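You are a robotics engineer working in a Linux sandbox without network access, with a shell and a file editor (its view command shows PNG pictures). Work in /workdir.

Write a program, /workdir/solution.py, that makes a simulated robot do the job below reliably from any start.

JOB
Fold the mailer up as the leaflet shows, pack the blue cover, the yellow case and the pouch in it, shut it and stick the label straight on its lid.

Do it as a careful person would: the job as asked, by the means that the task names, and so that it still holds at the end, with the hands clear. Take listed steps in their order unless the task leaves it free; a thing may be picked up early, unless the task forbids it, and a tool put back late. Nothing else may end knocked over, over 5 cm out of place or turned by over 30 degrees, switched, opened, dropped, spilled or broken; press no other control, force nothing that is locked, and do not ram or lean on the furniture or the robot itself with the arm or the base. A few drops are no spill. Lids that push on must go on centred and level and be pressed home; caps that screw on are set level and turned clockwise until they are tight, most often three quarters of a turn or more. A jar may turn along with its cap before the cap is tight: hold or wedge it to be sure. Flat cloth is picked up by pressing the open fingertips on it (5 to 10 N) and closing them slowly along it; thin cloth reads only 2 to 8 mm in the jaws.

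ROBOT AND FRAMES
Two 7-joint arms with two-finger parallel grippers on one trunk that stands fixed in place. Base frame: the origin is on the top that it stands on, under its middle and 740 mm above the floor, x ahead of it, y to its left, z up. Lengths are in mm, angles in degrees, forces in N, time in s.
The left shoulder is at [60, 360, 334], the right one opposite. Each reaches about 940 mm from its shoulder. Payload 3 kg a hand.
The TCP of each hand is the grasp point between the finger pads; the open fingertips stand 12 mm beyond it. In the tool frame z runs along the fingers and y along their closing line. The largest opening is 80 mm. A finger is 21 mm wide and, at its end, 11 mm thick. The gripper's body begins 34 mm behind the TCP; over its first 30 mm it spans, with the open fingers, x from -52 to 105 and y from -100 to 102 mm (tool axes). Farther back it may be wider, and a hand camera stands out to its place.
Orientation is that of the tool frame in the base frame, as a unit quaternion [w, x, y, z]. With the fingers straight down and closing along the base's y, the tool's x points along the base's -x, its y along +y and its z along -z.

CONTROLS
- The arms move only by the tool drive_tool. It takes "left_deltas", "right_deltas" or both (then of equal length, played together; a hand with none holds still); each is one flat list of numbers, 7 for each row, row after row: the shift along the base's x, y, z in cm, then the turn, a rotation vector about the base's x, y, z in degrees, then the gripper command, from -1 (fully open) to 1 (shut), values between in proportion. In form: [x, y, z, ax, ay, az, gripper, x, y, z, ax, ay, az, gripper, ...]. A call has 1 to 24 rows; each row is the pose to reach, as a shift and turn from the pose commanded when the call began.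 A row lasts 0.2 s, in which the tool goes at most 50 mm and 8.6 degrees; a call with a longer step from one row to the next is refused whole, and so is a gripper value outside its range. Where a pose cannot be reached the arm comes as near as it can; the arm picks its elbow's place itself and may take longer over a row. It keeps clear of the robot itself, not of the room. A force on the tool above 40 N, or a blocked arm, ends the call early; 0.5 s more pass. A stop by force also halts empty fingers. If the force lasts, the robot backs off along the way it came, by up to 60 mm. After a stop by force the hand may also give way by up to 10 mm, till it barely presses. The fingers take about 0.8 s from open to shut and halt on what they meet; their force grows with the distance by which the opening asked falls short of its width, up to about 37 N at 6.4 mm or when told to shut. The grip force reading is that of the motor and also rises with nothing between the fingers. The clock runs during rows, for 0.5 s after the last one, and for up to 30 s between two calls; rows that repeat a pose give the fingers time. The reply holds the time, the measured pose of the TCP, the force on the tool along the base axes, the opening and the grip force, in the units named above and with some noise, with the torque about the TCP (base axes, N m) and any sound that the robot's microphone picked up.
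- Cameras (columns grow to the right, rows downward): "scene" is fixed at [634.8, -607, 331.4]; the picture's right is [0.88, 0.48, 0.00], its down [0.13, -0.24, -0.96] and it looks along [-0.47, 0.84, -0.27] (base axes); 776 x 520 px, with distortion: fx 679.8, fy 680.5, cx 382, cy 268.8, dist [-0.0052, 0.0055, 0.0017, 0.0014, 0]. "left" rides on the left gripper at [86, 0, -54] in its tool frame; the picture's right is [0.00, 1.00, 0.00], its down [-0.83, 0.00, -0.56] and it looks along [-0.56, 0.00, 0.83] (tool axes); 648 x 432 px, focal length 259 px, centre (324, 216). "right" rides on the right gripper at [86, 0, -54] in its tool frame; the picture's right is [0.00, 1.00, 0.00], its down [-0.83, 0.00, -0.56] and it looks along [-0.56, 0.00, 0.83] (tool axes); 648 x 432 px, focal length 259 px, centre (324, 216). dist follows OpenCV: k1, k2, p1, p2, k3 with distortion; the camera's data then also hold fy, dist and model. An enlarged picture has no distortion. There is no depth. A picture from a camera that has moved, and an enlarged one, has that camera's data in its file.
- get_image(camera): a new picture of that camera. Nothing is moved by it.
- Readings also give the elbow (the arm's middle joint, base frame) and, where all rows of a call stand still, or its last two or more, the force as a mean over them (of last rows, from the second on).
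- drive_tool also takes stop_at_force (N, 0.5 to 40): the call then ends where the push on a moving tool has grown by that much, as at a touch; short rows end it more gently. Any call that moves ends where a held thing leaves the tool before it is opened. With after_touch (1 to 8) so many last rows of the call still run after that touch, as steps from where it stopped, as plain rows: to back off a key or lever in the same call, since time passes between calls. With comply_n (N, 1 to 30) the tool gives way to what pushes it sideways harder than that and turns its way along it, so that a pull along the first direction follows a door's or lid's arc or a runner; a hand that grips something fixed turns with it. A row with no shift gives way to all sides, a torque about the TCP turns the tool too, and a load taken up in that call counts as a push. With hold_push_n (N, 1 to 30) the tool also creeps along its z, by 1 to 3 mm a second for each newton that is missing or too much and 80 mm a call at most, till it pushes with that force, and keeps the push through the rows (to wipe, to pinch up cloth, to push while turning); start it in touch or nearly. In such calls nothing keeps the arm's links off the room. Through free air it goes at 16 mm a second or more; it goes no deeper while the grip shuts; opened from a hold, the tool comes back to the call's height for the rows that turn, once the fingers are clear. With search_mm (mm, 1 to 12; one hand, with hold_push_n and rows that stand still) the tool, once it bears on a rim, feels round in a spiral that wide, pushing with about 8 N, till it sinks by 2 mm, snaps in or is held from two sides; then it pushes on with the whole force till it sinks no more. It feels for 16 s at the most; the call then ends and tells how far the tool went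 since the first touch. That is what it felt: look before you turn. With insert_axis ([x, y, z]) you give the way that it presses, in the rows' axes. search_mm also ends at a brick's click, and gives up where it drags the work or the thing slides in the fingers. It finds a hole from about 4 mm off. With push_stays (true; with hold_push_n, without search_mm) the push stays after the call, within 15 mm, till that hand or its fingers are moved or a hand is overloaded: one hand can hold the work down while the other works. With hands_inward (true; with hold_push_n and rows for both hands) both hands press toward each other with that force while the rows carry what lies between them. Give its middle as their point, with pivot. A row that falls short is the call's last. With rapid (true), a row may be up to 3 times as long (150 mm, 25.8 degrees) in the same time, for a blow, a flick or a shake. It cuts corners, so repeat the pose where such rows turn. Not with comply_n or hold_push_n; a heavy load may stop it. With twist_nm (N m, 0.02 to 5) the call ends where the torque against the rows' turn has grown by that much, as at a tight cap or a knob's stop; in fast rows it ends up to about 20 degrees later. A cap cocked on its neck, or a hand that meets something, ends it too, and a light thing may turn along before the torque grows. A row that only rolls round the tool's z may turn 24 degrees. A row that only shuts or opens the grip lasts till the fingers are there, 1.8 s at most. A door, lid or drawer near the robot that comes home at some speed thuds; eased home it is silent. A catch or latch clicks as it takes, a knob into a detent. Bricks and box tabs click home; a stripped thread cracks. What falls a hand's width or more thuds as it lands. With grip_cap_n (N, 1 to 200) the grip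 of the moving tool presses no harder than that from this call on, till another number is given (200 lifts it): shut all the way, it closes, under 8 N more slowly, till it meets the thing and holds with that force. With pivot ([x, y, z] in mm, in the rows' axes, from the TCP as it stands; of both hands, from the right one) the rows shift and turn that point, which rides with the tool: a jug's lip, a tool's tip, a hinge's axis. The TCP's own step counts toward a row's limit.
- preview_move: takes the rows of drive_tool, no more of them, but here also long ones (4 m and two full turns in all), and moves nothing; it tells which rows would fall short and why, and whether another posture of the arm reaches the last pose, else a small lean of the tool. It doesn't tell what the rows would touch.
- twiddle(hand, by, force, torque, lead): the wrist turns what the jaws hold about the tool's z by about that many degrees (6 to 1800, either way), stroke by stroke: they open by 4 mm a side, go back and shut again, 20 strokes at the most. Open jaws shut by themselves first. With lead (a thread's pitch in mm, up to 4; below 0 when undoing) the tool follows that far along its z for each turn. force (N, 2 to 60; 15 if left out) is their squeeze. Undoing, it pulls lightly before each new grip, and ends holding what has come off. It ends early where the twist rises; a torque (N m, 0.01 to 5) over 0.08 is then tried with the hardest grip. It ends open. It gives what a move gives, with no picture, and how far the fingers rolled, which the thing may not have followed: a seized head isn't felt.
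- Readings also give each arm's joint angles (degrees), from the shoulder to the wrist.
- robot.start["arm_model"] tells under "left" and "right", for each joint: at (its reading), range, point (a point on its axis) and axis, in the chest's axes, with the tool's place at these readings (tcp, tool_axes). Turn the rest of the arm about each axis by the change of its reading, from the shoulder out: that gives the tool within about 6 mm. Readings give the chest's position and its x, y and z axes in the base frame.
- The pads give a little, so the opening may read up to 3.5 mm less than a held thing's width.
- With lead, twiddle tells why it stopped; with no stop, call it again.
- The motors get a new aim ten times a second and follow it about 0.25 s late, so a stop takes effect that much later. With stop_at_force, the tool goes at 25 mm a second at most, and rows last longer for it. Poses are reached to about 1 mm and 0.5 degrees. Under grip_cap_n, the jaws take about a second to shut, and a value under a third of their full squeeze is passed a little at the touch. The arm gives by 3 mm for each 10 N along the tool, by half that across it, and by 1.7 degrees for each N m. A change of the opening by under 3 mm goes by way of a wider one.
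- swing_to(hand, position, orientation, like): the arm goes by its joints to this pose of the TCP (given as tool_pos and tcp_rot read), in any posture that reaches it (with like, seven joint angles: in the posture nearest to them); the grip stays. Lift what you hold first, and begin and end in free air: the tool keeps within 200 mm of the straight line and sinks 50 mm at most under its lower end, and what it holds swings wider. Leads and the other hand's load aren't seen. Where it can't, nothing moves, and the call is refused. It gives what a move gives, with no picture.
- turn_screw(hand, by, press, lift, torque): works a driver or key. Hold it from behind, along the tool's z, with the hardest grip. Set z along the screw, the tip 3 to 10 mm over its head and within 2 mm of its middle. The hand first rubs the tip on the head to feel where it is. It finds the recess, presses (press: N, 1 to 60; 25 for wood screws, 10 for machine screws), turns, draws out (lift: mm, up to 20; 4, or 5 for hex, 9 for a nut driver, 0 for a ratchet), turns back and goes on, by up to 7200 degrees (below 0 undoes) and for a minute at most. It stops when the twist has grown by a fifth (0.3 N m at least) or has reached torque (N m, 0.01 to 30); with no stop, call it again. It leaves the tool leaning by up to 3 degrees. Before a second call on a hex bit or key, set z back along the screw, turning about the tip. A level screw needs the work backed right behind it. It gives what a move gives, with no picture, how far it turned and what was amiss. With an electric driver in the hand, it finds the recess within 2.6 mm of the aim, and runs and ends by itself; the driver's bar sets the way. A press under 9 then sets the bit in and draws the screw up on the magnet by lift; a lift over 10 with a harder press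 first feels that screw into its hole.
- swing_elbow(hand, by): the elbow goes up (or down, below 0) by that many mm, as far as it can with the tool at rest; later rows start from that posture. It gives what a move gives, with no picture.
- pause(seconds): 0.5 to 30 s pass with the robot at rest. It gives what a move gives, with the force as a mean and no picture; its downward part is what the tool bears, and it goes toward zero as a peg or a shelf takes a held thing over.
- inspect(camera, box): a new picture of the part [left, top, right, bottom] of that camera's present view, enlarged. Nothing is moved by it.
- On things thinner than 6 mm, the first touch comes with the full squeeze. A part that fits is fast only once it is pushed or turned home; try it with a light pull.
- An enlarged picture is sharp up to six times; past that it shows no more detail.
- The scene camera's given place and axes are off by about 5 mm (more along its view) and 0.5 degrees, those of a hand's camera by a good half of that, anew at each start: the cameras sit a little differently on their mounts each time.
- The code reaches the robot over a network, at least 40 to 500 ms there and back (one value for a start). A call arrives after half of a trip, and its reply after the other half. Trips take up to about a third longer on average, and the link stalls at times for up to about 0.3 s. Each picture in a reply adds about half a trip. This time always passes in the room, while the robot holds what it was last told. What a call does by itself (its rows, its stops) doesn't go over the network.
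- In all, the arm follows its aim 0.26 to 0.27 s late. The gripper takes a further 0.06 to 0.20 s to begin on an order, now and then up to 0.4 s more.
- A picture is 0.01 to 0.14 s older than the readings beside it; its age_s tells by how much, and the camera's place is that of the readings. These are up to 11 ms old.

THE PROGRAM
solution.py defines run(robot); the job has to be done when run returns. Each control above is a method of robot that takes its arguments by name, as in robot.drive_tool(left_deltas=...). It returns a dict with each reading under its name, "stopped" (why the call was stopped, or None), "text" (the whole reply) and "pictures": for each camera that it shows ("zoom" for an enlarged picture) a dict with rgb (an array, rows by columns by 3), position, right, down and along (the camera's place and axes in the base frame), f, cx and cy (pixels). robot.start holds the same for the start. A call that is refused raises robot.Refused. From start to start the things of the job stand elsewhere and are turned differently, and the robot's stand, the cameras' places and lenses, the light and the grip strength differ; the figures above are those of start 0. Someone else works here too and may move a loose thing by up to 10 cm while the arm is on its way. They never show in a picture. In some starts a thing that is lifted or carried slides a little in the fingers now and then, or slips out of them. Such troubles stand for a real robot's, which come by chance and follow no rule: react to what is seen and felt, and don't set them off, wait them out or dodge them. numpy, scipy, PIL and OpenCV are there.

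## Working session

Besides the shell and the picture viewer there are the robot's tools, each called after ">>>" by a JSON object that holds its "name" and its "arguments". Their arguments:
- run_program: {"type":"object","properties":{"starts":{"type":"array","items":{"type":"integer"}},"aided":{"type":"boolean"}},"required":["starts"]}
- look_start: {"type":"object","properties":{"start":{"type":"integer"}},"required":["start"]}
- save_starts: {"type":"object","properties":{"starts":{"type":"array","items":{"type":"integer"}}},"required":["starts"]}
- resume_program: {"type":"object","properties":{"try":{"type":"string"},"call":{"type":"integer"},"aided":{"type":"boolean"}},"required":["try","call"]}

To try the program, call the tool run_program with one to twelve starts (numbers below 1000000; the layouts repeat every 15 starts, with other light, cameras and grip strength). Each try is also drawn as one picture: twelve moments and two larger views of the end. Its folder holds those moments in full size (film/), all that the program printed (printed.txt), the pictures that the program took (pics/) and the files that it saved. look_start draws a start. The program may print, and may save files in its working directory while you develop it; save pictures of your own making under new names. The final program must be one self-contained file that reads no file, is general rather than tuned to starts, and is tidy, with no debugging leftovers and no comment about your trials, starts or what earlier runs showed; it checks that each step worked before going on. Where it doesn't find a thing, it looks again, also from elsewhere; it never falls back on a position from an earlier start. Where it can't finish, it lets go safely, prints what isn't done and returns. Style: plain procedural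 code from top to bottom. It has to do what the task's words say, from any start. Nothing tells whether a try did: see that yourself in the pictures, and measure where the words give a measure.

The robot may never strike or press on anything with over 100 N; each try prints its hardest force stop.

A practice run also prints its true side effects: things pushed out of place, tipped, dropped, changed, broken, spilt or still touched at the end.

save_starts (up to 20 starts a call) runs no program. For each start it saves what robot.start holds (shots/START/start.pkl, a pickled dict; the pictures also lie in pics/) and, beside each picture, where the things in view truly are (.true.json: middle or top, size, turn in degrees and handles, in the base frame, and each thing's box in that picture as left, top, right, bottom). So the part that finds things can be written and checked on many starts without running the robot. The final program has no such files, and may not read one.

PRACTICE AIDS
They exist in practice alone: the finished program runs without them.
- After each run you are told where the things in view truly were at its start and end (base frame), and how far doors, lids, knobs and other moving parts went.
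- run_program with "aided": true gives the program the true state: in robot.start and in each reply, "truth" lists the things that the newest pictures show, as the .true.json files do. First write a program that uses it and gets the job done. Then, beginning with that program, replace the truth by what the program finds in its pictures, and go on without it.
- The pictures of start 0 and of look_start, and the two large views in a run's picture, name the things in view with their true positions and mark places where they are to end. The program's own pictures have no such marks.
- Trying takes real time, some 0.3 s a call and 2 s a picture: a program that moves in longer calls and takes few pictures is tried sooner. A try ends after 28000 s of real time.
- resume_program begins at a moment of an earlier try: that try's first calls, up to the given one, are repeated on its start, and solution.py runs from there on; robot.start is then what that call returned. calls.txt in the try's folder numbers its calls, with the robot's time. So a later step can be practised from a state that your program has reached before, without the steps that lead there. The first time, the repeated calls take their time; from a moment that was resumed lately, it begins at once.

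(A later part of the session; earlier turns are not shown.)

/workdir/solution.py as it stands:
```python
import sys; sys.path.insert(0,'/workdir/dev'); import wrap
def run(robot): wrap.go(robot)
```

```bash
cd /workdir; grep -B14 -A30 'PRINT Could not pack' runs/068_start44/log.txt | cut -c1-200; cat dev/wrap.py | head -150
```

```text
#   seen 0.8s item pouch x174.7 y-207.7 z14.2 yaw-0.6 tilt0.0 match1.0 true [ 175. -207.   14.] y-1 t0
[291] preview item_grip:1017 left hand would fall short: row 1, 2 (row 1: the arm would meet the robot's body; short by 8.0 mm and 3.0 degrees; no clear posture reaches the last pose from h
[292] preview item_grip:1017 left hand would fall short: row 1, 2 (row 1: the arm would meet the robot's body; short by 14.0 mm and 10.0 degrees; no clear posture reaches the last pose from
[294 t666] pick:1027 |L 196,-209,110 F0,-0,-1 w69.9   M304,124,-5 f83 lw89 lr81 ll97 rfe89 rw89 rr84 rl94  blu(-1,-4,11 y-1 t0) yel(-1,-5,27 y0 t0)
[295] look left pick:1028   M304,124,-5 f83 lw89 lr81 ll97 rfe89 rw89 rr84 rl94
#   seen 0.8s item pouch x175.3 y-207.4 z14.5 yaw-1.2 tilt0.1 match1.0 true [ 175. -207.   14.] y-1 t0
[297] preview item_grip:1017 left hand would fall short: row 1, 2 (row 1: the arm would meet the robot's body; short by 7.0 mm and 0.0 degrees; no clear posture reaches the last pose from h
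[298] preview item_grip:1017 left hand would fall short: row 1, 2 (row 1: the arm would meet the robot's body; short by 15.0 mm and 78.0 degrees; no clear posture reaches the last pose from
[300 t671] pick:1034 |L 197,-209,54 F0,-0,-0 w69.9   M304,124,-5 f83 lw89 lr81 ll97 rfe89 rw89 rr84 rl94  blu(-1,-4,11 y-1 t0) yel(-1,-5,27 y0 t0)
[301 t674] pick:1035 |L 198,-208,24 F0,0,-0 w69.9   M304,124,-5 f83 lw89 lr81 ll97 rfe89 rw89 rr84 rl94  blu(-1,-4,11 y-1 t0) yel(-1,-5,27 y0 t0)
[302 t676] pick:1036 |L 198,-208,24 F-0,0,0 w40.9   M304,124,-5 f83 lw89 lr81 ll97 rfe89 rw89 rr84 rl94  blu(-1,-4,11 y-1 t0) yel(-1,-5,27 y0 t0)
[303 t677] pick:1038 |L 198,-208,54 F-0,-1,0 w40.9   M304,124,-5 f83 lw89 lr81 ll97 rfe89 rw89 rr84 rl94  blu(-1,-4,11 y-1 t0) yel(-1,-5,27 y0 t0)
[304 t679] pick:1039 |L 196,-205,131 F0,0,0 w41.3   M304,124,-5 f83 lw89 lr81 ll97 rfe89 rw89 rr84 rl94  blu(-1,-4,11 y-1 t0) yel(-1,-5,27 y0 t0)
[305 t680] put_in:1045 |L 197,-205,131 F0,-0,-0 w0.0 (left tool)   M304,124,-5 f83 lw89 lr81 ll97 rfe89 rw89 rr84 rl94  blu(-1,-4,11 y-1 t0) yel(-1,-5,27 y0 t0)
# PRINT Could not pack the pouch: the left hand lost its grip.
[306 t682] back_off:1270 |L 197,-205,212 F1,0,1 w39.9   M304,124,-5 f83 lwg87 lw89 lr81 ll97 rfe89 rr84 rl94  blu(-1,-4,11 y-1 t0) yel(-1,-5,27 y0 t0)
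[307 t685] pack:1064 |L 338,50,220 F-0,-0,-0 w39.9   M304,124,-5 f83 l-16 lwg87 lr81 rfe89 rwg89 rw89 rr84 rl94  blu(-1,-4,11 y-1 t0) yel(-1,-5,27 y0 t0)
[308] look left pack:1065   M304,124,-5 f83 l-16 lwg87 lr81 rfe89 rwg89 rw89 rr84 rl94
#   seen 0.4s mailer x304.5(+0.5) y123.1(-0.9) yaw-4.9(+0.1) l-16.3(-0.3)
[310] look left is_packed:986   M304,124,-5 f83 l-16 lwg87 lr81 rfe89 rwg89 rw89 rr84 rl94
#  NOTSEEN [310] 0.6s find_item ('pouch',) [ 176. -204.   14.] y-1 t0
[312 t692] seek:997 |L 193,-89,222 F1,0,1 w70.1   M304,124,-5 f83 lfe89 lbe89 lwg87 lw89 lr81 ll97 rfe89  blu(-1,-4,11 y-1 t0) yel(-1,-5,27 y0 t0)
[313] look left seek:998   M304,124,-5 f83 l-16 lwg87 lw89 lr81 ll97 rfe89 rr84
#   seen 0.7s item pouch x176.1 y-205.4 z14.2 yaw1.5 tilt-0.0 match1.0 true [ 176. -204.   14.] y-1 t0
[315] preview item_grip:1017 left hand would fall short: row 2 (row 2: the arm would meet the robot's body; short by 84.0 mm and 0.0 degrees; no clear posture reaches the last pose from her
[316] preview item_grip:1017 left hand would fall short: row 1, 2 (row 1: the arm would meet the other arm; short by 15.0 mm and 10.0 degrees; no clear posture reaches the last pose from he
[318 t699] pick:1027 |L 200,-205,110 F0,-0,-1 w70.1   M304,124,-5 f83 lw89 lr81 ll97 rfe89 rw89 rr84 rl94  blu(-1,-4,11 y-1 t0) yel(-1,-5,27 y0 t0)
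[319] look left pick:1028   M304,124,-5 f83 lw89 lr81 ll97 rfe89 rw89 rr84 rl94
#   seen 0.9s item pouch x176.6 y-204.8 z14.5 yaw-0.9 tilt0.2 match1.0 true [ 176. -204.   14.] y-1 t0
[321] preview item_grip:1017 left hand would fall short: row 1, 2 (row 1: the arm would meet the robot's body; short by 4.0 mm and 0.0 degrees; no clear posture reaches the last pose from h
[322] preview item_grip:1017 left hand would fall short: row 1, 2 (row 1: the arm would meet the robot's body; short by 15.0 mm and 77.0 degrees; no clear posture reaches the last pose from
[324 t704] pick:1034 |L 198,-206,53 F0,-0,-1 w70.1   M304,124,-5 f83 lw89 lr81 ll97 rfe89 rw89 rr84 rl94  blu(-1,-4,11 y-1 t0) yel(-1,-5,27 y0 t0)
[325 t706] pick:1035 |L 199,-205,23 F-1,0,1 w70.1   M304,124,-5 f83 lw89 lr81 ll97 rfe89 rw89 rr84 rl94  blu(-1,-4,11 y-1 t0) yel(-1,-5,27 y0 t0)
[326 t709] pick:1036 |L 198,-205,23 F-0,-0,0 w40.8   M304,124,-5 f83 lw89 lr81 ll97 rfe89 rw89 rr84 rl94  blu(-1,-4,11 y-1 t0) yel(-1,-5,27 y0 t0)
[327 t710] pick:1038 |L 199,-204,55 F0,-1,-0 w40.8   M304,124,-5 f83 lw89 lr81 ll97 rfe89 rw89 rr84 rl94  blu(-1,-4,11 y-1 t0) yel(-1,-5,27 y0 t0)
[328 t711] pick:1039 |L 201,-207,128 F-0,-0,-1 w40.8   M304,124,-5 f83 lw89 lr81 ll97 rfe89 rw89 rr84 rl94  blu(-1,-4,11 y-1 t0) yel(-1,-5,27 y0 t0)
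[329 t713] put_in:1045 |L 290,-42,160 F1,0,-0 w40.8   M304,124,-5 f83 lw89 lr81 ll97 rfe89 rwg89 rw89 rr84 rl94  blu(-1,-4,11 y-1 t0) yel(-1,-5,27 y0 t0)
[330] look left put_in:1046   M304,124,-5 f83 lfe89 lw89 lr81 ll97 rfe89 rw89 rr84 rl94
#   seen 0.2s mailer x304.8(+0.8) y123.7(-0.3) yaw-5.0(+0.0)
[332 t717] put_in:1051 |L 302,90,151 F-0,1,-0 w40.8   M304,124,-5 f83 b85 l-16 lfe89 lwg87 lr81 rfe89 rwg89 rr84  blu(-1,-4,11 y-1 t0) yel(-1,-5,27 y0 t0) pou(-21,-32,142 y0 t15)
[333] look left put_in:1052   M304,124,-5 f83 b85 l-16 lfe89 lwg87 lr81 rfe89 rwg89 rr84
#   seen 0.6s item_in_hand pouch x-20.4 y0.3 z8.5 yaw-0.1 tilt-0.4 match0.7 true [-22.3  -0.3   9.2]
[335 t721] put_in:1055 |L 324,102,112 F0,-0,-0 w40.8   M304,124,-5 f83 b85 l-16 lr81 rfe89 rbe89 rwg89 rw89 rr84 rl94  blu(-1,-4,11 y-1 t0) yel(-1,-5,27 y0 t0) pou(-1,-18,103 y0 t15)
[336 t724] put_in:1056 |L 323,114,63 F-0,0,1 w40.8   M304,124,-5 f83 b85 l-16 ll97 rfe89 rbe89 rwg89 rw89 rr84 rl94  blu(-1,-4,11 y-1 t0) yel(-1,-5,27 y0 t0) pou(-2,-6,54 y0 t15)
[337 t727] put_in:1058 |L 322,91,150 F0,-1,-0 w48.1   M304,124,-5 f83 b85 l-16 lwg87 lr81 rfe89 rwg89 rw89 rr84 rl94  blu(-1,-4,11 y-1 t0) yel(-1,-5,27 y0 t0) pou(-2,-4,43 y0 t0)
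import sys,os,re,pickle,time,traceback,copy,importlib.util,shutil
import numpy as np
A=np.array
spec=importlib.util.spec_from_file_location('m','/workdir/main.py'); m=importlib.util.module_from_spec(spec); spec.loader.exec_module(m)
NAMES={'front':'front wall','back':'back wall','lid':'lid','tuck':'tuck flap'}
for s in('left','right'):
    for a,b in(('front ear',)*2,('back ear',)*2,('wing','lid wing'),('wall','outer wall'),('rim','wall top'),('lining','inner wall')): NAMES[s+' '+a]=s+' '+b
SHORT={k:''.join(w[0] for w in k.split())+{'wing':'g'}.get(k.split()[-1],'') for k in NAMES}
T={}; S={'n':0,'step':'','seen':set(),'pics':[],'k':0}
LOG=None
KEEP=('aim','drift','mount','room','box','cast')
def log(*a): print(*a,file=LOG,flush=True)
def note(*a): log('#',*a)
def true_box():
    d={k:T['mailer '+v]['now'] for k,v in NAMES.items() if 'mailer '+v in S['seen']}
    if 'mailer' in S['seen']: t=T['mailer']; d.update(x=t['centre'][0],y=t['centre'][1],yaw=t['yaw'])
    return d
def brief():
    d=true_box(); s=''
    if 'x' in d: s='M%d,%d,%d'%(d['x'],d['y'],d['yaw'])+(' tilt%d'%T['mailer']['tilt'] if T['mailer']['tilt'] else '')
    return s+''.join(' %s%d'%(SHORT[k],d[k]) for k in NAMES if k in d and abs(d[k])>2)
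def caller():
    st=[f for f in traceback.extract_stack() if f.filename.endswith('main.py') and f.name not in('drive','move','shift','swing','wait','touch','photo','withdraw','pinch','bear_down','park','look','look_at_mailer','expect','reachable')]
    return '%s:%d'%(st[-1].name,st[-1].lineno) if st else ''
class Proxy:
    def __init__(s,r): s.r=r; s.start=r.start; s.Refused=r.Refused; s.absorb(r.start,True)
    def absorb(s,r,fresh):
        if fresh: S['seen']=set()
        for t in r.get('truth') or []: T[t['name']]=t; S['seen'].add(t['name'])
    def call(s,name,hands,**k):
        try: r=getattr(s.r,name)(**k)
        except s.Refused as e: note('REFUSED',name,caller(),str(e)[:200]); raise
        S['n']+=1; s.absorb(r,True)
        t='[%d t%.0f] %s%s'%(S['n'],r['time'],caller(),'' if name=='drive_tool' else ' '+name[:5])
        for h in('left','right'):
            f=r.get(h+'_mean force',r[h+'_wrist_force'])
            if h in hands: t+=' |%s %s F%s w%.1f'%(h[0].upper(),','.join('%.0f'%v for v in r[h+'_tool_pos']),','.join('%.0f'%v for v in f),r[h+'_width'])
            elif np.linalg.norm(f)>4: t+=' |%s F%s'%(h[0],','.join('%.0f'%v for v in f))
        if name=='swing_to': t+=' q'+','.join('%.0f'%v for v in r[hands[0]+'_joint angles'])
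        why=r['stopped'] or ''
        if why: t+=' touch' if 'as was asked' in why else ' (left tool)' if 'left the tool' in why else ' !STOP '+why[:170]
        if 'out of reach' in r['text']: t+=' !REACH q'+','.join('%.0f'%v for v in r[hands[0]+'_joint angles'])+' '+[l for l in r['text'].split('\n') if 'out of reach' in l][0][:120]
        if 'heard' in r: t+=' !heard '+str(r['heard'])
        log(t,' ',brief(),things() if S['step'][:4] in('pack','take','lay_','pres') else ''); return r
    def drive_tool(s,**k): return s.call('drive_tool',[h for h in('left','right') if h+'_deltas' in k],**k)
    def swing_to(s,**k): return s.call('swing_to',[k['hand']],**k)
    def pause(s,**k): return s.call('pause',[],**k)
    def preview_move(s,**k):
        r=s.r.preview_move(**k); S['n']+=1
        if 'fall short' in r['text']: log('[%d] preview'%S['n'],caller(),r['text'][:160].replace('\n',' '))
        return r
    def get_image(s,camera):
        r=s.r.get_image(camera=camera); S['n']+=1; s.absorb(r,True); n=S['n']
        if S['scene']: s.absorb(s.r.get_image(camera='scene'),False); S['n']+=1
        meta=dict(n=n,hand=camera,step=S['step'],where=caller(),**{k:copy.deepcopy(getattr(m,k)) for k in KEEP},true=true_box(),
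                  things={k:T[k] for k in S['seen'] if 'now' not in T[k]},reply={k:v for k,v in m.link['reply'].items() if k.startswith(('left_','right_'))},ask=None)
        pickle.dump(meta,open('look_%03d.pkl'%n,'wb')); S['look']=(n,meta)
        log('[%d] look %s %s'%(n,camera,caller()),' ',brief()); return r
    def inspect(s,**k):
        r=s.r.inspect(**k); S['n']+=1; return r
def cmp(found):
    d=true_box(); return ' '.join('%s%.1f(%s)'%(SHORT.get(k,k),v,'%+.1f'%m.wrapped(v-d[k]) if k in d else '?') for k,v in found.items())
def tru(n): return '%s y%.0f t%d'%(np.round(T[n]['centre'],1),T[n]['yaw'],T[n]['tilt']) if n in S['seen'] else '?'
def watch(name,f):
    def g(*a,**k):
        S['k']+=1; t=time.process_time()
        try: r=f(*a,**k)
        finally: S['k']-=1
        t=time.process_time()-t
        if S['k']: return r
        n,meta=S['look']; meta['ask']=(name,a[1:],k); meta['found']=r; pickle.dump(meta,open('look_%03d.pkl'%n,'wb'))
        head='  seen %.1fs %s'%(t,name[5:])
        if r is None or r is False: note(' NOTSEEN [%d] %.1fs'%(n,t),name,a[1:2],tru(a[1]) if 'item' in name else '')
        elif name=='find_blank': note(head,cmp({k:m.box[k] for k in('x','y','yaw')}))
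        elif name=='find_mailer':
            d=true_box(); bad='x' in d and (np.hypot(r['x']-d['x'],r['y']-d['y'])>3.5 or abs(m.wrapped(r['yaw']-d['yaw']))>1.5 or any(abs(r[k]-d[k])>8 for k in a[1] if k in d))
            jump=np.hypot(r['x']-m.box['x'],r['y']-m.box['y'])
            note(' OFF [%d]'%n+head if bad else ' JUMP %.0f [%d]'%(jump,n)+head if jump>15 else head,cmp(r))
        elif name=='find_item_in_hand':
            p,R=m.measured(a[0]['hand']); note(head,a[1],' '.join('%s%.1f'%(k,r[k]) for k in('x','y','z','yaw','tilt','match')),'true',np.round((A(T[a[1]]['centre'])-p)@R,1) if a[1] in S['seen'] else '?')
        elif name=='find_item': note(head,a[1],' '.join('%s%.1f'%(k,r[k]) for k in('x','y','z','yaw','tilt','match')),'true',tru(a[1]))
        else: note(head,np.round(r,1),'true',tru('order tray' if 'tray' in name else 'label') if 'edge' not in name else '')
        return r
    return g
def things():
    if 'x' not in m.box: return ''
    o,X,Y=m.box_axes(); d=true_box(); s=''
    if 'x' in d: o=A([d['x'],d['y'],0]); X=m.heading(d['yaw']); Y=m.heading(d['yaw']+90)
    for n in[*m.ITEMS,'label']:
        if n in S['seen']:
            c=A(T[n]['centre'])-o
            if np.hypot(*c[:2])<130: s+=' %s(%.0f,%.0f,%.0f y%.0f t%d)'%(n[:3],c@X,c@Y,c[2],m.wrapped(T[n]['yaw']-d.get('yaw',m.box['yaw']),180),T[n]['tilt'])
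    return s
def sname(step): return step[1].__name__+''.join(str(a).split()[0] for a in step[2:])
def go(robot,first=None,last=None,state=None,scene=True,extra=None):
    global LOG
    LOG=open('log.txt','a'); S['scene']=scene; S['n']=0; T.clear(); shutil.copy('/workdir/main.py','main_used.txt')
    for k in [k for k in dir(m) if k.startswith('find_') or k=='fit_label']: setattr(m,k,watch(k,getattr(m,k)))
    m.print=lambda *a:(note('PRINT',*a),print(*a))
    if 'left_tool_pos' not in robot.start: robot.start.update(robot.pause(seconds=0.5)); S['n']+=1
    p=Proxy(robot); m.begin(p); names=[sname(s) for s in m.STEPS]
    if first:
        d=pickle.load(open('/workdir/runs/%s/state_%s.pkl'%(state,first),'rb')); S['n']+=d['n']; T.update(d['T']); m.link.update(d['link'])
        for k in KEEP: getattr(m,k).clear(); getattr(m,k).update(d[k])
    if extra: extra(m)
    for step in m.STEPS[names.index(first) if first else 0:names.index(last)+1 if last else None]:
        S['step']=name=sname(step)
        pickle.dump({'n':S['n'],'T':T,'link':{k:v for k,v in m.link.items() if k not in('robot','reply')},**{k:getattr(m,k) for k in KEEP}},open('state_%s.pkl'%name,'wb'))
        n=S['n']
        try: ok=m.attempt(*step)
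        except Exception as e:
            note('CRASH',name,'from',n,repr(e)[:200]); log(traceback.format_exc()); robot.get_image(camera='scene'); return
        if not ok:
            note('FAILED',name,'from',n); robot.get_image(camera='scene'); m.let_go(); print('FAILED',name); return
        note('done',name,'from',n,'t%.0f'%m.link['reply']['time'],brief(),things())
    print('ALL DONE')
```

```bash
cd /workdir; cp solution.py dev/stub.py; cp main.py dev/main_v5.py; cp main.py solution.py; python3 -m pyflakes solution.py 2>&1 | head
df -h /workdir | tail -1
```

```text
python3.13: No module named pyflakes
/dev/vda        252G  2.9G   79G   4% /
```

>>> {"name": "run_program", "arguments": {"starts": [100,101,102,103,104,105,106,107,108,109,110,111]}}

```text
start 100: the program ran to its end; ended at 794 s after 364 calls; force stops 0; side effects: none; picture: runs/069_start100/film.png
truly, at the start (base frame, mm): mailer middle [229.0, 233.0, 2.0], turned 96.0 degrees; blue cover middle [265.0, -143.0, 14.0], turned -88.0 degrees; mailer inside top [225.0, 233.0, 3.0], turned 96.0 degrees; yellow case middle [188.0, -146.0, 14.0], turned -88.0 degrees; pouch middle [115.0, -149.0, 14.0], turned -88.0 degrees; label middle [162.0, 624.0, 75.0], turned 98.0 degrees; mailer right front ear middle [305.0, 373.0, 2.0], turned to -0.0 degrees (shut 90.0, open 0.0); mailer right inner wall middle [208.0, 441.0, 2.0], turned to 0.0 degrees (shut 90.0, open 0.0); mailer right wall top middle [211.0, 407.0, 2.0], turned to 0.0 degrees (shut 90.0, open 0.0); mailer right outer wall middle [215.0, 372.0, 2.0], turned to -0.0 degrees (shut 90.0, open 0.0); label feeder middle [125.0, 619.0, 38.0], turned 98.0 degrees; mailer front wall middle [319.0, 242.0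, 2.0], turned to 0.0 degrees (shut 90.0, open 0.0); mailer left front ear middle [332.0, 112.0, 2.0], turned to -0.0 degrees (shut 90.0, open 0.0); mailer right back ear middle [127.0, 354.0, 2.0], turned to 0.0 degrees (shut 90.0, open 0.0)
truly, at the end (base frame, mm): mailer middle [227.0, 113.0, 2.0], turned -5.0 degrees; label middle [250.0, 119.0, 64.0], turned -5.0 degrees; label feeder middle [125.0, 619.0, 38.0], turned 98.0 degrees
truly, parts that move: mailer right front ear turns from 90 (shut) to 0 (open) degrees: -0 at the start, -0 to 147.4 on the way, 89.9 at the end; mailer right inner wall turns from 90 (shut) to 0 (open) degrees: 0 at the start, 0 to 109.6 on the way, 94.6 at the end; mailer right wall top turns from 90 (shut) to 0 (open) degrees: 0 at the start, 0 to 89.9 on the way, 84.7 at the end; mailer right outer wall turns from 90 (shut) to 0 (open) degrees: -0 at the start, -0.2 to 90.4 on the way, 89.6 at the end; mailer front wall turns from 90 (shut) to 0 (open) degrees: 0 at the start, 0 to 89.8 on the way, 83.6 at the end; mailer left front ear turns from 90 (shut) to 0 (open) degrees: -0 at the start, -0 to 147.2 on the way, 89.5 at the end; mailer right back ear turns from 90 (shut) to 0 (open) degrees: 0 at the start, -7.6 to 136.6 on the way, 89.5 at the end; mailer back wall turns from 90 (shut) to 0 (open) degrees: -0 at the start, -0 to 138.5 on the way, 89.9 at the end
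The mailer is folded, packed, shut and labelled.

start 101: the program ran to its end; ended at 775 s after 358 calls; force stops 0; side effects: none; picture: runs/069_start101/film.png
truly, at the start (base frame, mm): mailer middle [254.0, 264.0, 2.0], turned 91.0 degrees; blue cover middle [135.0, -120.0, 14.0], turned 88.0 degrees; mailer inside top [250.0, 263.0, 3.0], turned 91.0 degrees; yellow case middle [212.0, -122.0, 14.0], turned 88.0 degrees; pouch middle [285.0, -124.0, 14.0], turned 88.0 degrees; label middle [233.0, 601.0, 75.0], turned 101.0 degrees; mailer right front ear middle [341.0, 397.0, 2.0], turned to -0.0 degrees (shut 90.0, open 0.0); mailer right inner wall middle [250.0, 473.0, 2.0], turned to 0.0 degrees (shut 90.0, open 0.0); mailer right wall top middle [251.0, 438.0, 2.0], turned to 0.0 degrees (shut 90.0, open 0.0); mailer right outer wall middle [251.0, 404.0, 2.0], turned to -0.0 degrees (shut 90.0, open 0.0); mailer front wall middle [345.0, 265.0, 2.0], turned to -0.0 degrees (shut 90.0, open 0.0); label feeder middle [196.0, 594.0, 38.0], turned 101.0 degrees; mailer left front ear middle [346.0, 134.0, 2.0], turned to -0.0 degrees (shut 90.0, open 0.0); mailer right back ear middle [162.0, 393.0, 2.0], turned to 0.0 degrees (shut 90.0, open 0.0)
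truly, at the end (base frame, mm): mailer middle [226.0, 115.0, 2.0], turned -5.0 degrees; label middle [248.0, 118.0, 64.0], turned -6.0 degrees; label feeder middle [196.0, 594.0, 38.0], turned 101.0 degrees
truly, parts that move: mailer right front ear turns from 90 (shut) to 0 (open) degrees: -0 at the start, -0 to 148.5 on the way, 89.9 at the end; mailer right inner wall turns from 90 (shut) to 0 (open) degrees: 0 at the start, 0 to 108.9 on the way, 94.2 at the end; mailer right wall top turns from 90 (shut) to 0 (open) degrees: 0 at the start, 0 to 89.5 on the way, 85.1 at the end; mailer right outer wall turns from 90 (shut) to 0 (open) degrees: -0 at the start, -0 to 90.4 on the way, 89.6 at the end; mailer front wall turns from 90 (shut) to 0 (open) degrees: -0 at the start, -0.3 to 90.7 on the way, 83.7 at the end; mailer left front ear turns from 90 (shut) to 0 (open) degrees: -0 at the start, -0 to 147.2 on the way, 89.5 at the end; mailer right back ear turns from 90 (shut) to 0 (open) degrees: 0 at the start, -10.3 to 137.4 on the way, 89.5 at the end; mailer back wall turns from 90 (shut) to 0 (open) degrees: -0 at the start, -0 to 139.8 on the way, 89.4 at the end
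The mailer is folded, packed, shut and labelled.

start 102: the program ran to its end; ended at 817 s after 371 calls; force stops 1, the hardest at 40 N; side effects: none; picture: runs/069_start102/film.png
truly, at the start (base frame, mm): mailer middle [209.0, 259.0, 2.0], turned 81.0 degrees; blue cover middle [170.0, -76.0, 14.0], turned -1.0 degrees; mailer inside top [205.0, 259.0, 3.0], turned 81.0 degrees; yellow case middle [168.0, -153.0, 14.0], turned -1.0 degrees; pouch middle [167.0, -226.0, 14.0], turned -1.0 degrees; label middle [222.0, 616.0, 75.0], turned 68.0 degrees; mailer right front ear middle [318.0, 374.0, 2.0], turned to -0.0 degrees (shut 90.0, open 0.0); mailer right inner wall middle [243.0, 465.0, 2.0], turned to 0.0 degrees (shut 90.0, open 0.0); mailer right wall top middle [237.0, 431.0, 2.0], turned to 0.0 degrees (shut 90.0, open 0.0); label feeder middle [187.0, 631.0, 38.0], turned 68.0 degrees; mailer right outer wall middle [232.0, 397.0, 2.0], turned to -0.0 degrees (shut 90.0, open 0.0); mailer right back ear middle [142.0, 402.0, 2.0], turned to 0.0 degrees (shut 90.0, open 0.0); mailer front wall middle [298.0, 244.0, 2.0], turned to 0.0 degrees (shut 90.0, open 0.0); mailer left front ear middle [276.0, 115.0, 2.0], turned to -0.0 degrees (shut 90.0, open 0.0)
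truly, at the end (base frame, mm): mailer middle [230.0, 118.0, 2.0], turned -6.0 degrees; label middle [253.0, 124.0, 64.0], turned -6.0 degrees; label feeder middle [187.0, 631.0, 38.0], turned 68.0 degrees
truly, parts that move: mailer right front ear turns from 90 (shut) to 0 (open) degrees: -0 at the start, -0 to 146.5 on the way, 89.9 at the end; mailer right inner wall turns from 90 (shut) to 0 (open) degrees: 0 at the start, 0 to 112.4 on the way, 96.8 at the end; mailer right wall top turns from 90 (shut) to 0 (open) degrees: 0 at the start, 0 to 88.6 on the way, 82.5 at the end; mailer right outer wall turns from 90 (shut) to 0 (open) degrees: -0 at the start, -0 to 90.4 on the way, 89.6 at the end; mailer right back ear turns from 90 (shut) to 0 (open) degrees: 0 at the start, -8.2 to 141.3 on the way, 89.5 at the end; mailer front wall turns from 90 (shut) to 0 (open) degrees: 0 at the start, -0.4 to 90.5 on the way, 83.5 at the end; mailer left front ear turns from 90 (shut) to 0 (open) degrees: -0 at the start, -0 to 149.1 on the way, 89.7 at the end; mailer back wall turns from 90 (shut) to 0 (open) degrees: -0 at the start, -0 to 138.8 on the way, 90.2 at the end
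The mailer is folded, packed, shut and labelled.

start 103: the program ran to its end; ended at 762 s after 352 calls; force stops 0; side effects: none; picture: runs/069_start103/film.png
truly, at the start (base frame, mm): mailer middle [256.0, 202.0, 2.0], turned 99.0 degrees; blue cover middle [108.0, -155.0, 14.0], turned 82.0 degrees; mailer inside top [252.0, 202.0, 3.0], turned 99.0 degrees; yellow case middle [184.0, -166.0, 14.0], turned 82.0 degrees; pouch middle [256.0, -176.0, 14.0], turned 82.0 degrees; label middle [243.0, 623.0, 75.0], turned 67.0 degrees; label feeder middle [208.0, 637.0, 38.0], turned 67.0 degrees; mailer right front ear middle [323.0, 346.0, 2.0], turned to -0.0 degrees (shut 90.0, open 0.0); mailer right inner wall middle [222.0, 409.0, 2.0], turned to 0.0 degrees (shut 90.0, open 0.0); mailer right wall top middle [228.0, 375.0, 2.0], turned to 0.0 degrees (shut 90.0, open 0.0); mailer right outer wall middle [234.0, 341.0, 2.0], turned to -0.0 degrees (shut 90.0, open 0.0); mailer left front ear middle [366.0, 87.0, 2.0], turned to -0.0 degrees (shut 90.0, open 0.0); mailer front wall middle [345.0, 217.0, 2.0], turned to -0.0 degrees (shut 90.0, open 0.0); mailer left inner wall middle [290.0, -4.0, 2.0], turned to 0.0 degrees (shut 90.0, open 0.0); mailer left wall top middle [285.0, 30.0, 2.0], turned to 0.0 degrees (shut 90.0, open 0.0); mailer left outer wall middle [279.0, 64.0, 2.0], turned to -0.0 degrees (shut 90.0, open 0.0)
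truly, at the end (base frame, mm): mailer middle [228.0, 109.0, 2.0], turned -6.0 degrees; label middle [250.0, 118.0, 64.0], turned -6.0 degrees; label feeder middle [208.0, 637.0, 38.0], turned 67.0 degrees
truly, parts that move: mailer right front ear turns from 90 (shut) to 0 (open) degrees: -0 at the start, -0 to 145.8 on the way, 89.9 at the end; mailer right inner wall turns from 90 (shut) to 0 (open) degrees: 0 at the start, 0 to 109.6 on the way, 96.1 at the end; mailer right wall top turns from 90 (shut) to 0 (open) degrees: 0 at the start, 0 to 89.2 on the way, 83.2 at the end; mailer right outer wall turns from 90 (shut) to 0 (open) degrees: -0 at the start, -0.2 to 90.4 on the way, 89.6 at the end; mailer left front ear turns from 90 (shut) to 0 (open) degrees: -0 at the start, -0 to 148.4 on the way, 89.6 at the end; mailer front wall turns from 90 (shut) to 0 (open) degrees: -0 at the start, -0 to 89.8 on the way, 83.5 at the end; mailer left inner wall turns from 90 (shut) to 0 (open) degrees: 0 at the start, 0 to 122.1 on the way, 97.9 at the end; mailer left wall top turns from 90 (shut) to 0 (open) degrees: 0 at the start, 0 to 82 on the way, 81.4 at the end
The mailer is folded, packed, shut and labelled.

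start 104: the program ran to its end; ended at 814 s after 361 calls; force stops 0; side effects: none; picture: runs/069_start104/film.png
truly, at the start (base frame, mm): mailer middle [244.0, 265.0, 2.0], turned 83.0 degrees; blue cover middle [178.0, -57.0, 14.0], turned -1.0 degrees; mailer inside top [240.0, 265.0, 3.0], turned 83.0 degrees; yellow case middle [176.0, -134.0, 14.0], turned -1.0 degrees; pouch middle [175.0, -207.0, 14.0], turned -1.0 degrees; label middle [182.0, 613.0, 75.0], turned 68.0 degrees; mailer left front ear middle [317.0, 124.0, 2.0], turned to -0.0 degrees (shut 90.0, open 0.0); mailer right inner wall middle [269.0, 472.0, 2.0], turned to 0.0 degrees (shut 90.0, open 0.0); mailer right wall top middle [265.0, 438.0, 2.0], turned to 0.0 degrees (shut 90.0, open 0.0); mailer right front ear middle [348.0, 384.0, 2.0], turned to -0.0 degrees (shut 90.0, open 0.0); mailer right outer wall middle [261.0, 404.0, 2.0], turned to -0.0 degrees (shut 90.0, open 0.0); mailer front wall middle [334.0, 254.0, 2.0], turned to -0.0 degrees (shut 90.0, open 0.0); label feeder middle [147.0, 627.0, 38.0], turned 68.0 degrees; mailer right back ear middle [171.0, 406.0, 2.0], turned to 0.0 degrees (shut 90.0, open 0.0); mailer left outer wall middle [228.0, 126.0, 2.0], turned to -0.0 degrees (shut 90.0, open 0.0); mailer left wall top middle [223.0, 91.0, 2.0], turned to 0.0 degrees (shut 90.0, open 0.0)
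truly, at the end (base frame, mm): mailer middle [227.0, 114.0, 2.0], turned -5.0 degrees; label middle [251.0, 118.0, 64.0], turned -5.0 degrees; label feeder middle [147.0, 627.0, 38.0], turned 68.0 degrees
truly, parts that move: mailer left front ear turns from 90 (shut) to 0 (open) degrees: -0 at the start, -0 to 149.6 on the way, 89.6 at the end; mailer right inner wall turns from 90 (shut) to 0 (open) degrees: 0 at the start, 0 to 109.9 on the way, 96.7 at the end; mailer right wall top turns from 90 (shut) to 0 (open) degrees: 0 at the start, 0 to 89.3 on the way, 82.6 at the end; mailer right front ear turns from 90 (shut) to 0 (open) degrees: -0 at the start, -0 to 149.5 on the way, 89.8 at the end; mailer right outer wall turns from 90 (shut) to 0 (open) degrees: -0 at the start, -0 to 90.4 on the way, 89.6 at the end; mailer front wall turns from 90 (shut) to 0 (open) degrees: -0 at the start, -0.3 to 90 on the way, 83.5 at the end; mailer right back ear turns from 90 (shut) to 0 (open) degrees: 0 at the start, -13.3 to 137.7 on the way, 89.5 at the end; mailer left outer wall turns from 90 (shut) to 0 (open) degrees: -0 at the start, -0.2 to 90.5 on the way, 89.6 at the end
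The mailer is folded, packed, shut and labelled.

start 105: the program ran to its end; ended at 775 s after 360 calls; force stops 0; side effects: none; picture: runs/069_start105/film.png
truly, at the start (base frame, mm): mailer middle [231.0, 250.0, 2.0], turned 97.0 degrees; blue cover middle [275.0, -148.0, 14.0], turned -94.0 degrees; mailer inside top [227.0, 249.0, 3.0], turned 97.0 degrees; yellow case middle [198.0, -143.0, 14.0], turned -94.0 degrees; pouch middle [126.0, -138.0, 14.0], turned -94.0 degrees; label middle [174.0, 623.0, 75.0], turned 102.0 degrees; mailer right front ear middle [303.0, 391.0, 2.0], turned to -0.0 degrees (shut 90.0, open 0.0); mailer left front ear middle [336.0, 131.0, 2.0], turned to -0.0 degrees (shut 90.0, open 0.0); mailer right inner wall middle [205.0, 457.0, 2.0], turned to 0.0 degrees (shut 90.0, open 0.0); mailer right wall top middle [209.0, 423.0, 2.0], turned to 0.0 degrees (shut 90.0, open 0.0); mailer right outer wall middle [214.0, 389.0, 2.0], turned to -0.0 degrees (shut 90.0, open 0.0); label feeder middle [137.0, 615.0, 38.0], turned 102.0 degrees; mailer front wall middle [321.0, 261.0, 2.0], turned to 0.0 degrees (shut 90.0, open 0.0)
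truly, at the end (base frame, mm): mailer middle [229.0, 111.0, 2.0], turned -4.0 degrees; label middle [250.0, 117.0, 64.0], turned -4.0 degrees
truly, parts that move: mailer right front ear turns from 90 (shut) to 0 (open) degrees: -0 at the start, -0 to 144.4 on the way, 89.8 at the end; mailer left front ear turns from 90 (shut) to 0 (open) degrees: -0 at the start, -0 to 147.1 on the way, 89.6 at the end; mailer right inner wall turns from 90 (shut) to 0 (open) degrees: 0 at the start, 0 to 109 on the way, 94.5 at the end; mailer right wall top turns from 90 (shut) to 0 (open) degrees: 0 at the start, 0 to 88.9 on the way, 84.8 at the end; mailer right outer wall turns from 90 (shut) to 0 (open) degrees: -0 at the start, -0 to 90.4 on the way, 89.6 at the end; mailer front wall turns from 90 (shut) to 0 (open) degrees: 0 at the start, -0.5 to 89.7 on the way, 83.7 at the end; mailer right back ear turns from 90 (shut) to 0 (open) degrees: 0 at the start, -10.5 to 132.7 on the way, 89.5 at the end; mailer back wall turns from 90 (shut) to 0 (open) degrees: -0 at the start, -0 to 139.9 on the way, 89.2 at the end
The mailer is folded, packed, shut and labelled.

start 106: the program ran to its end; ended at 903 s after 369 calls; force stops 0; side effects: none; picture: runs/069_start106/film.png
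truly, at the start (base frame, mm): mailer middle [221.0, 233.0, 2.0], turned 92.0 degrees; blue cover middle [115.0, -141.0, 14.0], turned 93.0 degrees; mailer inside top [217.0, 232.0, 3.0], turned 92.0 degrees; yellow case middle [191.0, -138.0, 14.0], turned 93.0 degrees; pouch middle [264.0, -134.0, 14.0], turned 93.0 degrees; label middle [236.0, 634.0, 75.0], turned 101.0 degrees; mailer right front ear middle [304.0, 367.0, 2.0], turned to -0.0 degrees (shut 90.0, open 0.0); label feeder middle [198.0, 627.0, 38.0], turned 101.0 degrees; mailer right inner wall middle [212.0, 442.0, 2.0], turned to 0.0 degrees (shut 90.0, open 0.0); mailer right wall top middle [213.0, 407.0, 2.0], turned to 0.0 degrees (shut 90.0, open 0.0); mailer right outer wall middle [215.0, 372.0, 2.0], turned to -0.0 degrees (shut 90.0, open 0.0); mailer left front ear middle [315.0, 105.0, 2.0], turned to -0.0 degrees (shut 90.0, open 0.0); mailer front wall middle [311.0, 236.0, 2.0], turned to 0.0 degrees (shut 90.0, open 0.0)
truly, at the end (base frame, mm): mailer middle [228.0, 114.0, 2.0], turned -6.0 degrees; label middle [249.0, 119.0, 64.0], turned -6.0 degrees; label feeder middle [198.0, 627.0, 38.0], turned 101.0 degrees
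truly, parts that move: mailer right front ear turns from 90 (shut) to 0 (open) degrees: -0 at the start, -0 to 144.3 on the way, 89.9 at the end; mailer right inner wall turns from 90 (shut) to 0 (open) degrees: 0 at the start, 0 to 109.3 on the way, 95.4 at the end; mailer right wall top turns from 90 (shut) to 0 (open) degrees: 0 at the start, 0 to 89 on the way, 83.9 at the end; mailer right outer wall turns from 90 (shut) to 0 (open) degrees: -0 at the start, -0 to 90.5 on the way, 89.6 at the end; mailer left front ear turns from 90 (shut) to 0 (open) degrees: -0 at the start, -0 to 147.3 on the way, 89.8 at the end; mailer front wall turns from 90 (shut) to 0 (open) degrees: 0 at the start, -0.3 to 89.8 on the way, 83.6 at the end; mailer right back ear turns from 90 (shut) to 0 (open) degrees: 0 at the start, -9.4 to 135.7 on the way, 89.5 at the end; mailer back wall turns from 90 (shut) to 0 (open) degrees: -0 at the start, -0 to 139.4 on the way, 91.2 at the end
Could not pack the yellow case: a finger met something beside the yellow case.
The mailer is folded, packed, shut and labelled.

start 107: the program ran to its end; ended at 812 s after 352 calls; force stops 0; side effects: none; picture: runs/069_start107/film.png
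truly, at the start (base frame, mm): mailer middle [275.0, 225.0, 2.0], turned 102.0 degrees; blue cover middle [180.0, -182.0, 14.0], turned 89.0 degrees; mailer inside top [271.0, 224.0, 3.0], turned 102.0 degrees; yellow case middle [257.0, -183.0, 14.0], turned 89.0 degrees; pouch middle [330.0, -184.0, 14.0], turned 89.0 degrees; mailer right front ear middle [334.0, 372.0, 2.0], turned to -0.0 degrees (shut 90.0, open 0.0); mailer front wall middle [363.0, 244.0, 2.0], turned to 0.0 degrees (shut 90.0, open 0.0); mailer right outer wall middle [245.0, 362.0, 2.0], turned to -0.0 degrees (shut 90.0, open 0.0); mailer right wall top middle [238.0, 396.0, 2.0], turned to 0.0 degrees (shut 90.0, open 0.0); mailer right inner wall middle [230.0, 429.0, 2.0], turned to 0.0 degrees (shut 90.0, open 0.0); mailer left front ear middle [390.0, 116.0, 2.0], turned to -0.0 degrees (shut 90.0, open 0.0); mailer right back ear middle [160.0, 334.0, 2.0], turned to 0.0 degrees (shut 90.0, open 0.0)
truly, at the end (base frame, mm): mailer middle [278.0, 118.0, 2.0], turned -5.0 degrees; label middle [300.0, 124.0, 64.0], turned -5.0 degrees; label feeder middle [254.0, 612.0, 38.0], turned 123.0 degrees
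truly, parts that move: mailer right front ear turns from 90 (shut) to 0 (open) degrees: -0 at the start, -0 to 146.5 on the way, 89.8 at the end; mailer front wall turns from 90 (shut) to 0 (open) degrees: 0 at the start, -0.4 to 90 on the way, 83.7 at the end; mailer right outer wall turns from 90 (shut) to 0 (open) degrees: -0 at the start, -0.1 to 90.6 on the way, 89.6 at the end; mailer right wall top turns from 90 (shut) to 0 (open) degrees: 0 at the start, 0 to 89 on the way, 85.7 at the end; mailer right inner wall turns from 90 (shut) to 0 (open) degrees: 0 at the start, 0 to 109.1 on the way, 93.7 at the end; mailer left front ear turns from 90 (shut) to 0 (open) degrees: -0 at the start, -0 to 150.7 on the way, 89.5 at the end; mailer right back ear turns from 90 (shut) to 0 (open) degrees: 0 at the start, -11.5 to 141.7 on the way, 89.5 at the end; mailer back wall turns from 90 (shut) to 0 (open) degrees: -0 at the start, -0 to 140.4 on the way, 88.5 at the end
The mailer is folded, packed, shut and labelled.

start 108: the program ran to its end; ended at 834 s after 367 calls; force stops 1, the hardest at 40 N; side effects: none; picture: runs/069_start108/film.png
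truly, at the start (base frame, mm): mailer middle [197.0, 250.0, 2.0], turned 84.0 degrees; blue cover middle [135.0, -125.0, 14.0], turned 89.0 degrees; mailer inside top [193.0, 250.0, 3.0], turned 84.0 degrees; yellow case middle [212.0, -126.0, 14.0], turned 89.0 degrees; pouch middle [285.0, -126.0, 14.0], turned 89.0 degrees; mailer right front ear middle [299.0, 372.0, 2.0], turned to -0.0 degrees (shut 90.0, open 0.0); mailer right inner wall middle [218.0, 458.0, 2.0], turned to 0.0 degrees (shut 90.0, open 0.0); mailer right wall top middle [214.0, 424.0, 2.0], turned to 0.0 degrees (shut 90.0, open 0.0); mailer right outer wall middle [211.0, 389.0, 2.0], turned to -0.0 degrees (shut 90.0, open 0.0); mailer left front ear middle [273.0, 111.0, 2.0], turned to -0.0 degrees (shut 90.0, open 0.0); mailer front wall middle [287.0, 241.0, 2.0], turned to 0.0 degrees (shut 90.0, open 0.0); mailer right back ear middle [121.0, 389.0, 2.0], turned to 0.0 degrees (shut 90.0, open 0.0)
truly, at the end (base frame, mm): mailer middle [227.0, 108.0, 2.0], turned -9.0 degrees; label middle [253.0, 114.0, 64.0], turned -8.0 degrees; label feeder middle [153.0, 611.0, 38.0], turned 117.0 degrees
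truly, parts that move: mailer right front ear turns from 90 (shut) to 0 (open) degrees: -0 at the start, -0 to 147.6 on the way, 89.7 at the end; mailer right inner wall turns from 90 (shut) to 0 (open) degrees: 0 at the start, 0 to 110.2 on the way, 93.5 at the end; mailer right wall top turns from 90 (shut) to 0 (open) degrees: 0 at the start, 0 to 89.7 on the way, 85.8 at the end; mailer right outer wall turns from 90 (shut) to 0 (open) degrees: -0 at the start, -0 to 90.5 on the way, 89.5 at the end; mailer left front ear turns from 90 (shut) to 0 (open) degrees: -0 at the start, -0 to 150.3 on the way, 89.5 at the end; mailer front wall turns from 90 (shut) to 0 (open) degrees: 0 at the start, -0.1 to 90.7 on the way, 83.7 at the end; mailer right back ear turns from 90 (shut) to 0 (open) degrees: 0 at the start, -7.1 to 134.7 on the way, 89.5 at the end; mailer back wall turns from 90 (shut) to 0 (open) degrees: -0 at the start, -0 to 138.3 on the way, 86.2 at the end
Could not pack the pouch: the pouch is not between the fingers.
The mailer is folded, packed, shut and labelled.

start 109: the program ran to its end; ended at 875 s after 356 calls; force stops 0; side effects: none; picture: runs/069_start109/film.png
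truly, at the start (base frame, mm): mailer middle [219.0, 200.0, 2.0], turned 59.0 degrees; blue cover middle [314.0, -185.0, 14.0], turned -93.0 degrees; mailer inside top [216.0, 202.0, 3.0], turned 59.0 degrees; yellow case middle [237.0, -181.0, 14.0], turned -93.0 degrees; pouch middle [164.0, -178.0, 14.0], turned -93.0 degrees; label middle [248.0, 559.0, 75.0], turned 105.0 degrees; mailer right inner wall middle [328.0, 379.0, 2.0], turned to 0.0 degrees (shut 90.0, open 0.0); mailer right wall top middle [310.0, 349.0, 2.0], turned to 0.0 degrees (shut 90.0, open 0.0); label feeder middle [211.0, 549.0, 38.0], turned 105.0 degrees; mailer right front ear middle [364.0, 266.0, 2.0], turned to -0.0 degrees (shut 90.0, open 0.0); mailer right outer wall middle [292.0, 319.0, 2.0], turned to -0.0 degrees (shut 90.0, open 0.0)
truly, at the end (base frame, mm): mailer middle [278.0, 113.0, 2.0], turned -5.0 degrees; label middle [301.0, 117.0, 64.0], turned -6.0 degrees; label feeder middle [211.0, 549.0, 38.0], turned 105.0 degrees
truly, parts that move: mailer right inner wall turns from 90 (shut) to 0 (open) degrees: 0 at the start, 0 to 109.3 on the way, 95.7 at the end; mailer right wall top turns from 90 (shut) to 0 (open) degrees: 0 at the start, 0 to 88.2 on the way, 83.6 at the end; mailer right front ear turns from 90 (shut) to 0 (open) degrees: -0 at the start, -0 to 146.9 on the way, 89.9 at the end; mailer right outer wall turns from 90 (shut) to 0 (open) degrees: -0 at the start, -0.1 to 90.4 on the way, 89.6 at the end; mailer right back ear turns from 90 (shut) to 0 (open) degrees: 0 at the start, -12.6 to 135 on the way, 89.5 at the end; mailer right lid wing turns from 90 (shut) to 0 (open) degrees: 0 at the start, -11.9 to 150.7 on the way, 89.1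 at the end; mailer back wall turns from 90 (shut) to 0 (open) degrees: -0 at the start, -0 to 140.9 on the way, 88 at the end; mailer front wall turns from 90 (shut) to 0 (open) degrees: 0 at the start, -0.2 to 89.6 on the way, 83.6 at the end
The mailer is folded, packed, shut and labelled.

start 110: the program ran to its end; ended at 867 s after 353 calls; force stops 1, the hardest at 40 N; side effects: none; picture: runs/069_start110/film.png
truly, at the start (base frame, mm): mailer middle [220.0, 238.0, 2.0], turned 102.0 degrees; blue cover middle [107.0, -162.0, 14.0], turned 90.0 degrees; mailer inside top [217.0, 237.0, 3.0], turned 102.0 degrees; yellow case middle [184.0, -163.0, 14.0], turned 90.0 degrees; pouch middle [257.0, -163.0, 14.0], turned 90.0 degrees; label middle [231.0, 586.0, 75.0], turned 60.0 degrees; mailer left front ear middle [336.0, 129.0, 2.0], turned to -0.0 degrees (shut 90.0, open 0.0); mailer right front ear middle [280.0, 385.0, 2.0], turned to -0.0 degrees (shut 90.0, open 0.0); label feeder middle [198.0, 605.0, 38.0], turned 60.0 degrees; mailer left inner wall middle [265.0, 34.0, 2.0], turned to 0.0 degrees (shut 90.0, open 0.0); mailer left wall top middle [258.0, 67.0, 2.0], turned to 0.0 degrees (shut 90.0, open 0.0); mailer left outer wall middle [250.0, 101.0, 2.0], turned to -0.0 degrees (shut 90.0, open 0.0); mailer right inner wall middle [176.0, 442.0, 2.0], turned to 0.0 degrees (shut 90.0, open 0.0); mailer right wall top middle [183.0, 409.0, 2.0], turned to 0.0 degrees (shut 90.0, open 0.0); mailer right outer wall middle [191.0, 375.0, 2.0], turned to -0.0 degrees (shut 90.0, open 0.0); mailer front wall middle [309.0, 257.0, 2.0], turned to 0.0 degrees (shut 90.0, open 0.0)
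truly, at the end (base frame, mm): mailer middle [229.0, 113.0, 2.0], turned -5.0 degrees; label middle [252.0, 130.0, 65.0], turned -5.0 degrees; label feeder middle [198.0, 605.0, 38.0], turned 60.0 degrees
truly, parts that move: mailer left front ear turns from 90 (shut) to 0 (open) degrees: -0 at the start, -0 to 147.9 on the way, 89.5 at the end; mailer right front ear turns from 90 (shut) to 0 (open) degrees: -0 at the start, -0 to 147.8 on the way, 89.9 at the end; mailer left inner wall turns from 90 (shut) to 0 (open) degrees: 0 at the start, 0 to 121.1 on the way, 97.7 at the end; mailer left wall top turns from 90 (shut) to 0 (open) degrees: 0 at the start, 0 to 82.8 on the way, 81.5 at the end; mailer left outer wall turns from 90 (shut) to 0 (open) degrees: -0 at the start, -0.2 to 90.4 on the way, 89.6 at the end; mailer right inner wall turns from 90 (shut) to 0 (open) degrees: 0 at the start, -0.1 to 110 on the way, 93.2 at the end; mailer right wall top turns from 90 (shut) to 0 (open) degrees: 0 at the start, -0.1 to 88.2 on the way, 86.1 at the end; mailer right outer wall turns from 90 (shut) to 0 (open) degrees: -0 at the start, -0 to 90.4 on the way, 89.6 at the end
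The mailer is folded, packed, shut and labelled.

start 111: the program ran to its end; ended at 787 s after 355 calls; force stops 0; side effects: none; picture: runs/069_start111/film.png
truly, at the start (base frame, mm): mailer middle [218.0, 275.0, 2.0], turned 71.0 degrees; blue cover middle [127.0, -148.0, 14.0], turned 87.0 degrees; mailer inside top [214.0, 277.0, 3.0], turned 71.0 degrees; yellow case middle [204.0, -151.0, 14.0], turned 87.0 degrees; pouch middle [277.0, -155.0, 14.0], turned 87.0 degrees; label middle [240.0, 579.0, 75.0], turned 66.0 degrees; mailer right inner wall middle [286.0, 473.0, 2.0], turned to 0.0 degrees (shut 90.0, open 0.0); label feeder middle [205.0, 595.0, 38.0], turned 66.0 degrees; mailer right wall top middle [275.0, 441.0, 2.0], turned to 0.0 degrees (shut 90.0, open 0.0); mailer right front ear middle [345.0, 370.0, 2.0], turned to -0.0 degrees (shut 90.0, open 0.0); mailer right outer wall middle [264.0, 408.0, 2.0], turned to -0.0 degrees (shut 90.0, open 0.0); mailer left front ear middle [260.0, 122.0, 2.0], turned to -0.0 degrees (shut 90.0, open 0.0); mailer front wall middle [304.0, 246.0, 2.0], turned to 0.0 degrees (shut 90.0, open 0.0); mailer right back ear middle [177.0, 428.0, 2.0], turned to 0.0 degrees (shut 90.0, open 0.0)
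truly, at the end (base frame, mm): mailer middle [227.0, 114.0, 2.0], turned -6.0 degrees; label middle [250.0, 117.0, 64.0], turned -5.0 degrees
truly, parts that move: mailer right inner wall turns from 90 (shut) to 0 (open) degrees: 0 at the start, 0 to 108 on the way, 92.4 at the end; mailer right wall top turns from 90 (shut) to 0 (open) degrees: 0 at the start, 0 to 89.4 on the way, 86.9 at the end; mailer right front ear turns from 90 (shut) to 0 (open) degrees: -0 at the start, -0 to 147.1 on the way, 89.7 at the end; mailer right outer wall turns from 90 (shut) to 0 (open) degrees: -0 at the start, -0 to 90.4 on the way, 89.5 at the end; mailer left front ear turns from 90 (shut) to 0 (open) degrees: -0 at the start, -0 to 147.8 on the way, 89.5 at the end; mailer front wall turns from 90 (shut) to 0 (open) degrees: 0 at the start, -0.1 to 90.5 on the way, 83.8 at the end; mailer right back ear turns from 90 (shut) to 0 (open) degrees: 0 at the start, -9.8 to 134.3 on the way, 89.5 at the end; mailer right lid wing turns from 90 (shut) to 0 (open) degrees: 0 at the start, -10.4 to 153.3 on the way, 90.4 at the end
The mailer is folded, packed, shut and labelled.
```

```bash
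cd /workdir; ls runs/069_start110 runs/069_start110/film; ls runs/069_start110/pics | tail -30; head -5 runs/069_start110/calls.txt | cut -c1-400
```

```text
runs/069_start110:
calls.txt
film
film.png
pics
printed.txt
solution.py

runs/069_start110/film:
00_0s.png
01_38s.png
02_82s.png
03_107s.png
04_140s.png
05_207s.png
06_261s.png
07_367s.png
08_455s.png
09_569s.png
10_784s.png
11_867s.png
303_left.json
303_left.png
304_left.json
304_left.png
309_right.json
309_right.png
322_right.json
322_right.png
324_right.json
324_right.png
339_right.json
339_right.png
345_left.json
345_left.png
347_left.json
347_left.png
353_left.json
353_left.png
356_left.json
356_left.png
366_left.json
366_left.png
367_left.json
367_left.png
394_left.json
394_left.png
399_left.json
399_left.png
400_left.json
400_left.png
1 1.6 s drive_tool
2 3.4 s swing_to
3 3.7 s get_image
4 7.6 s drive_tool
5 7.9 s get_image
```

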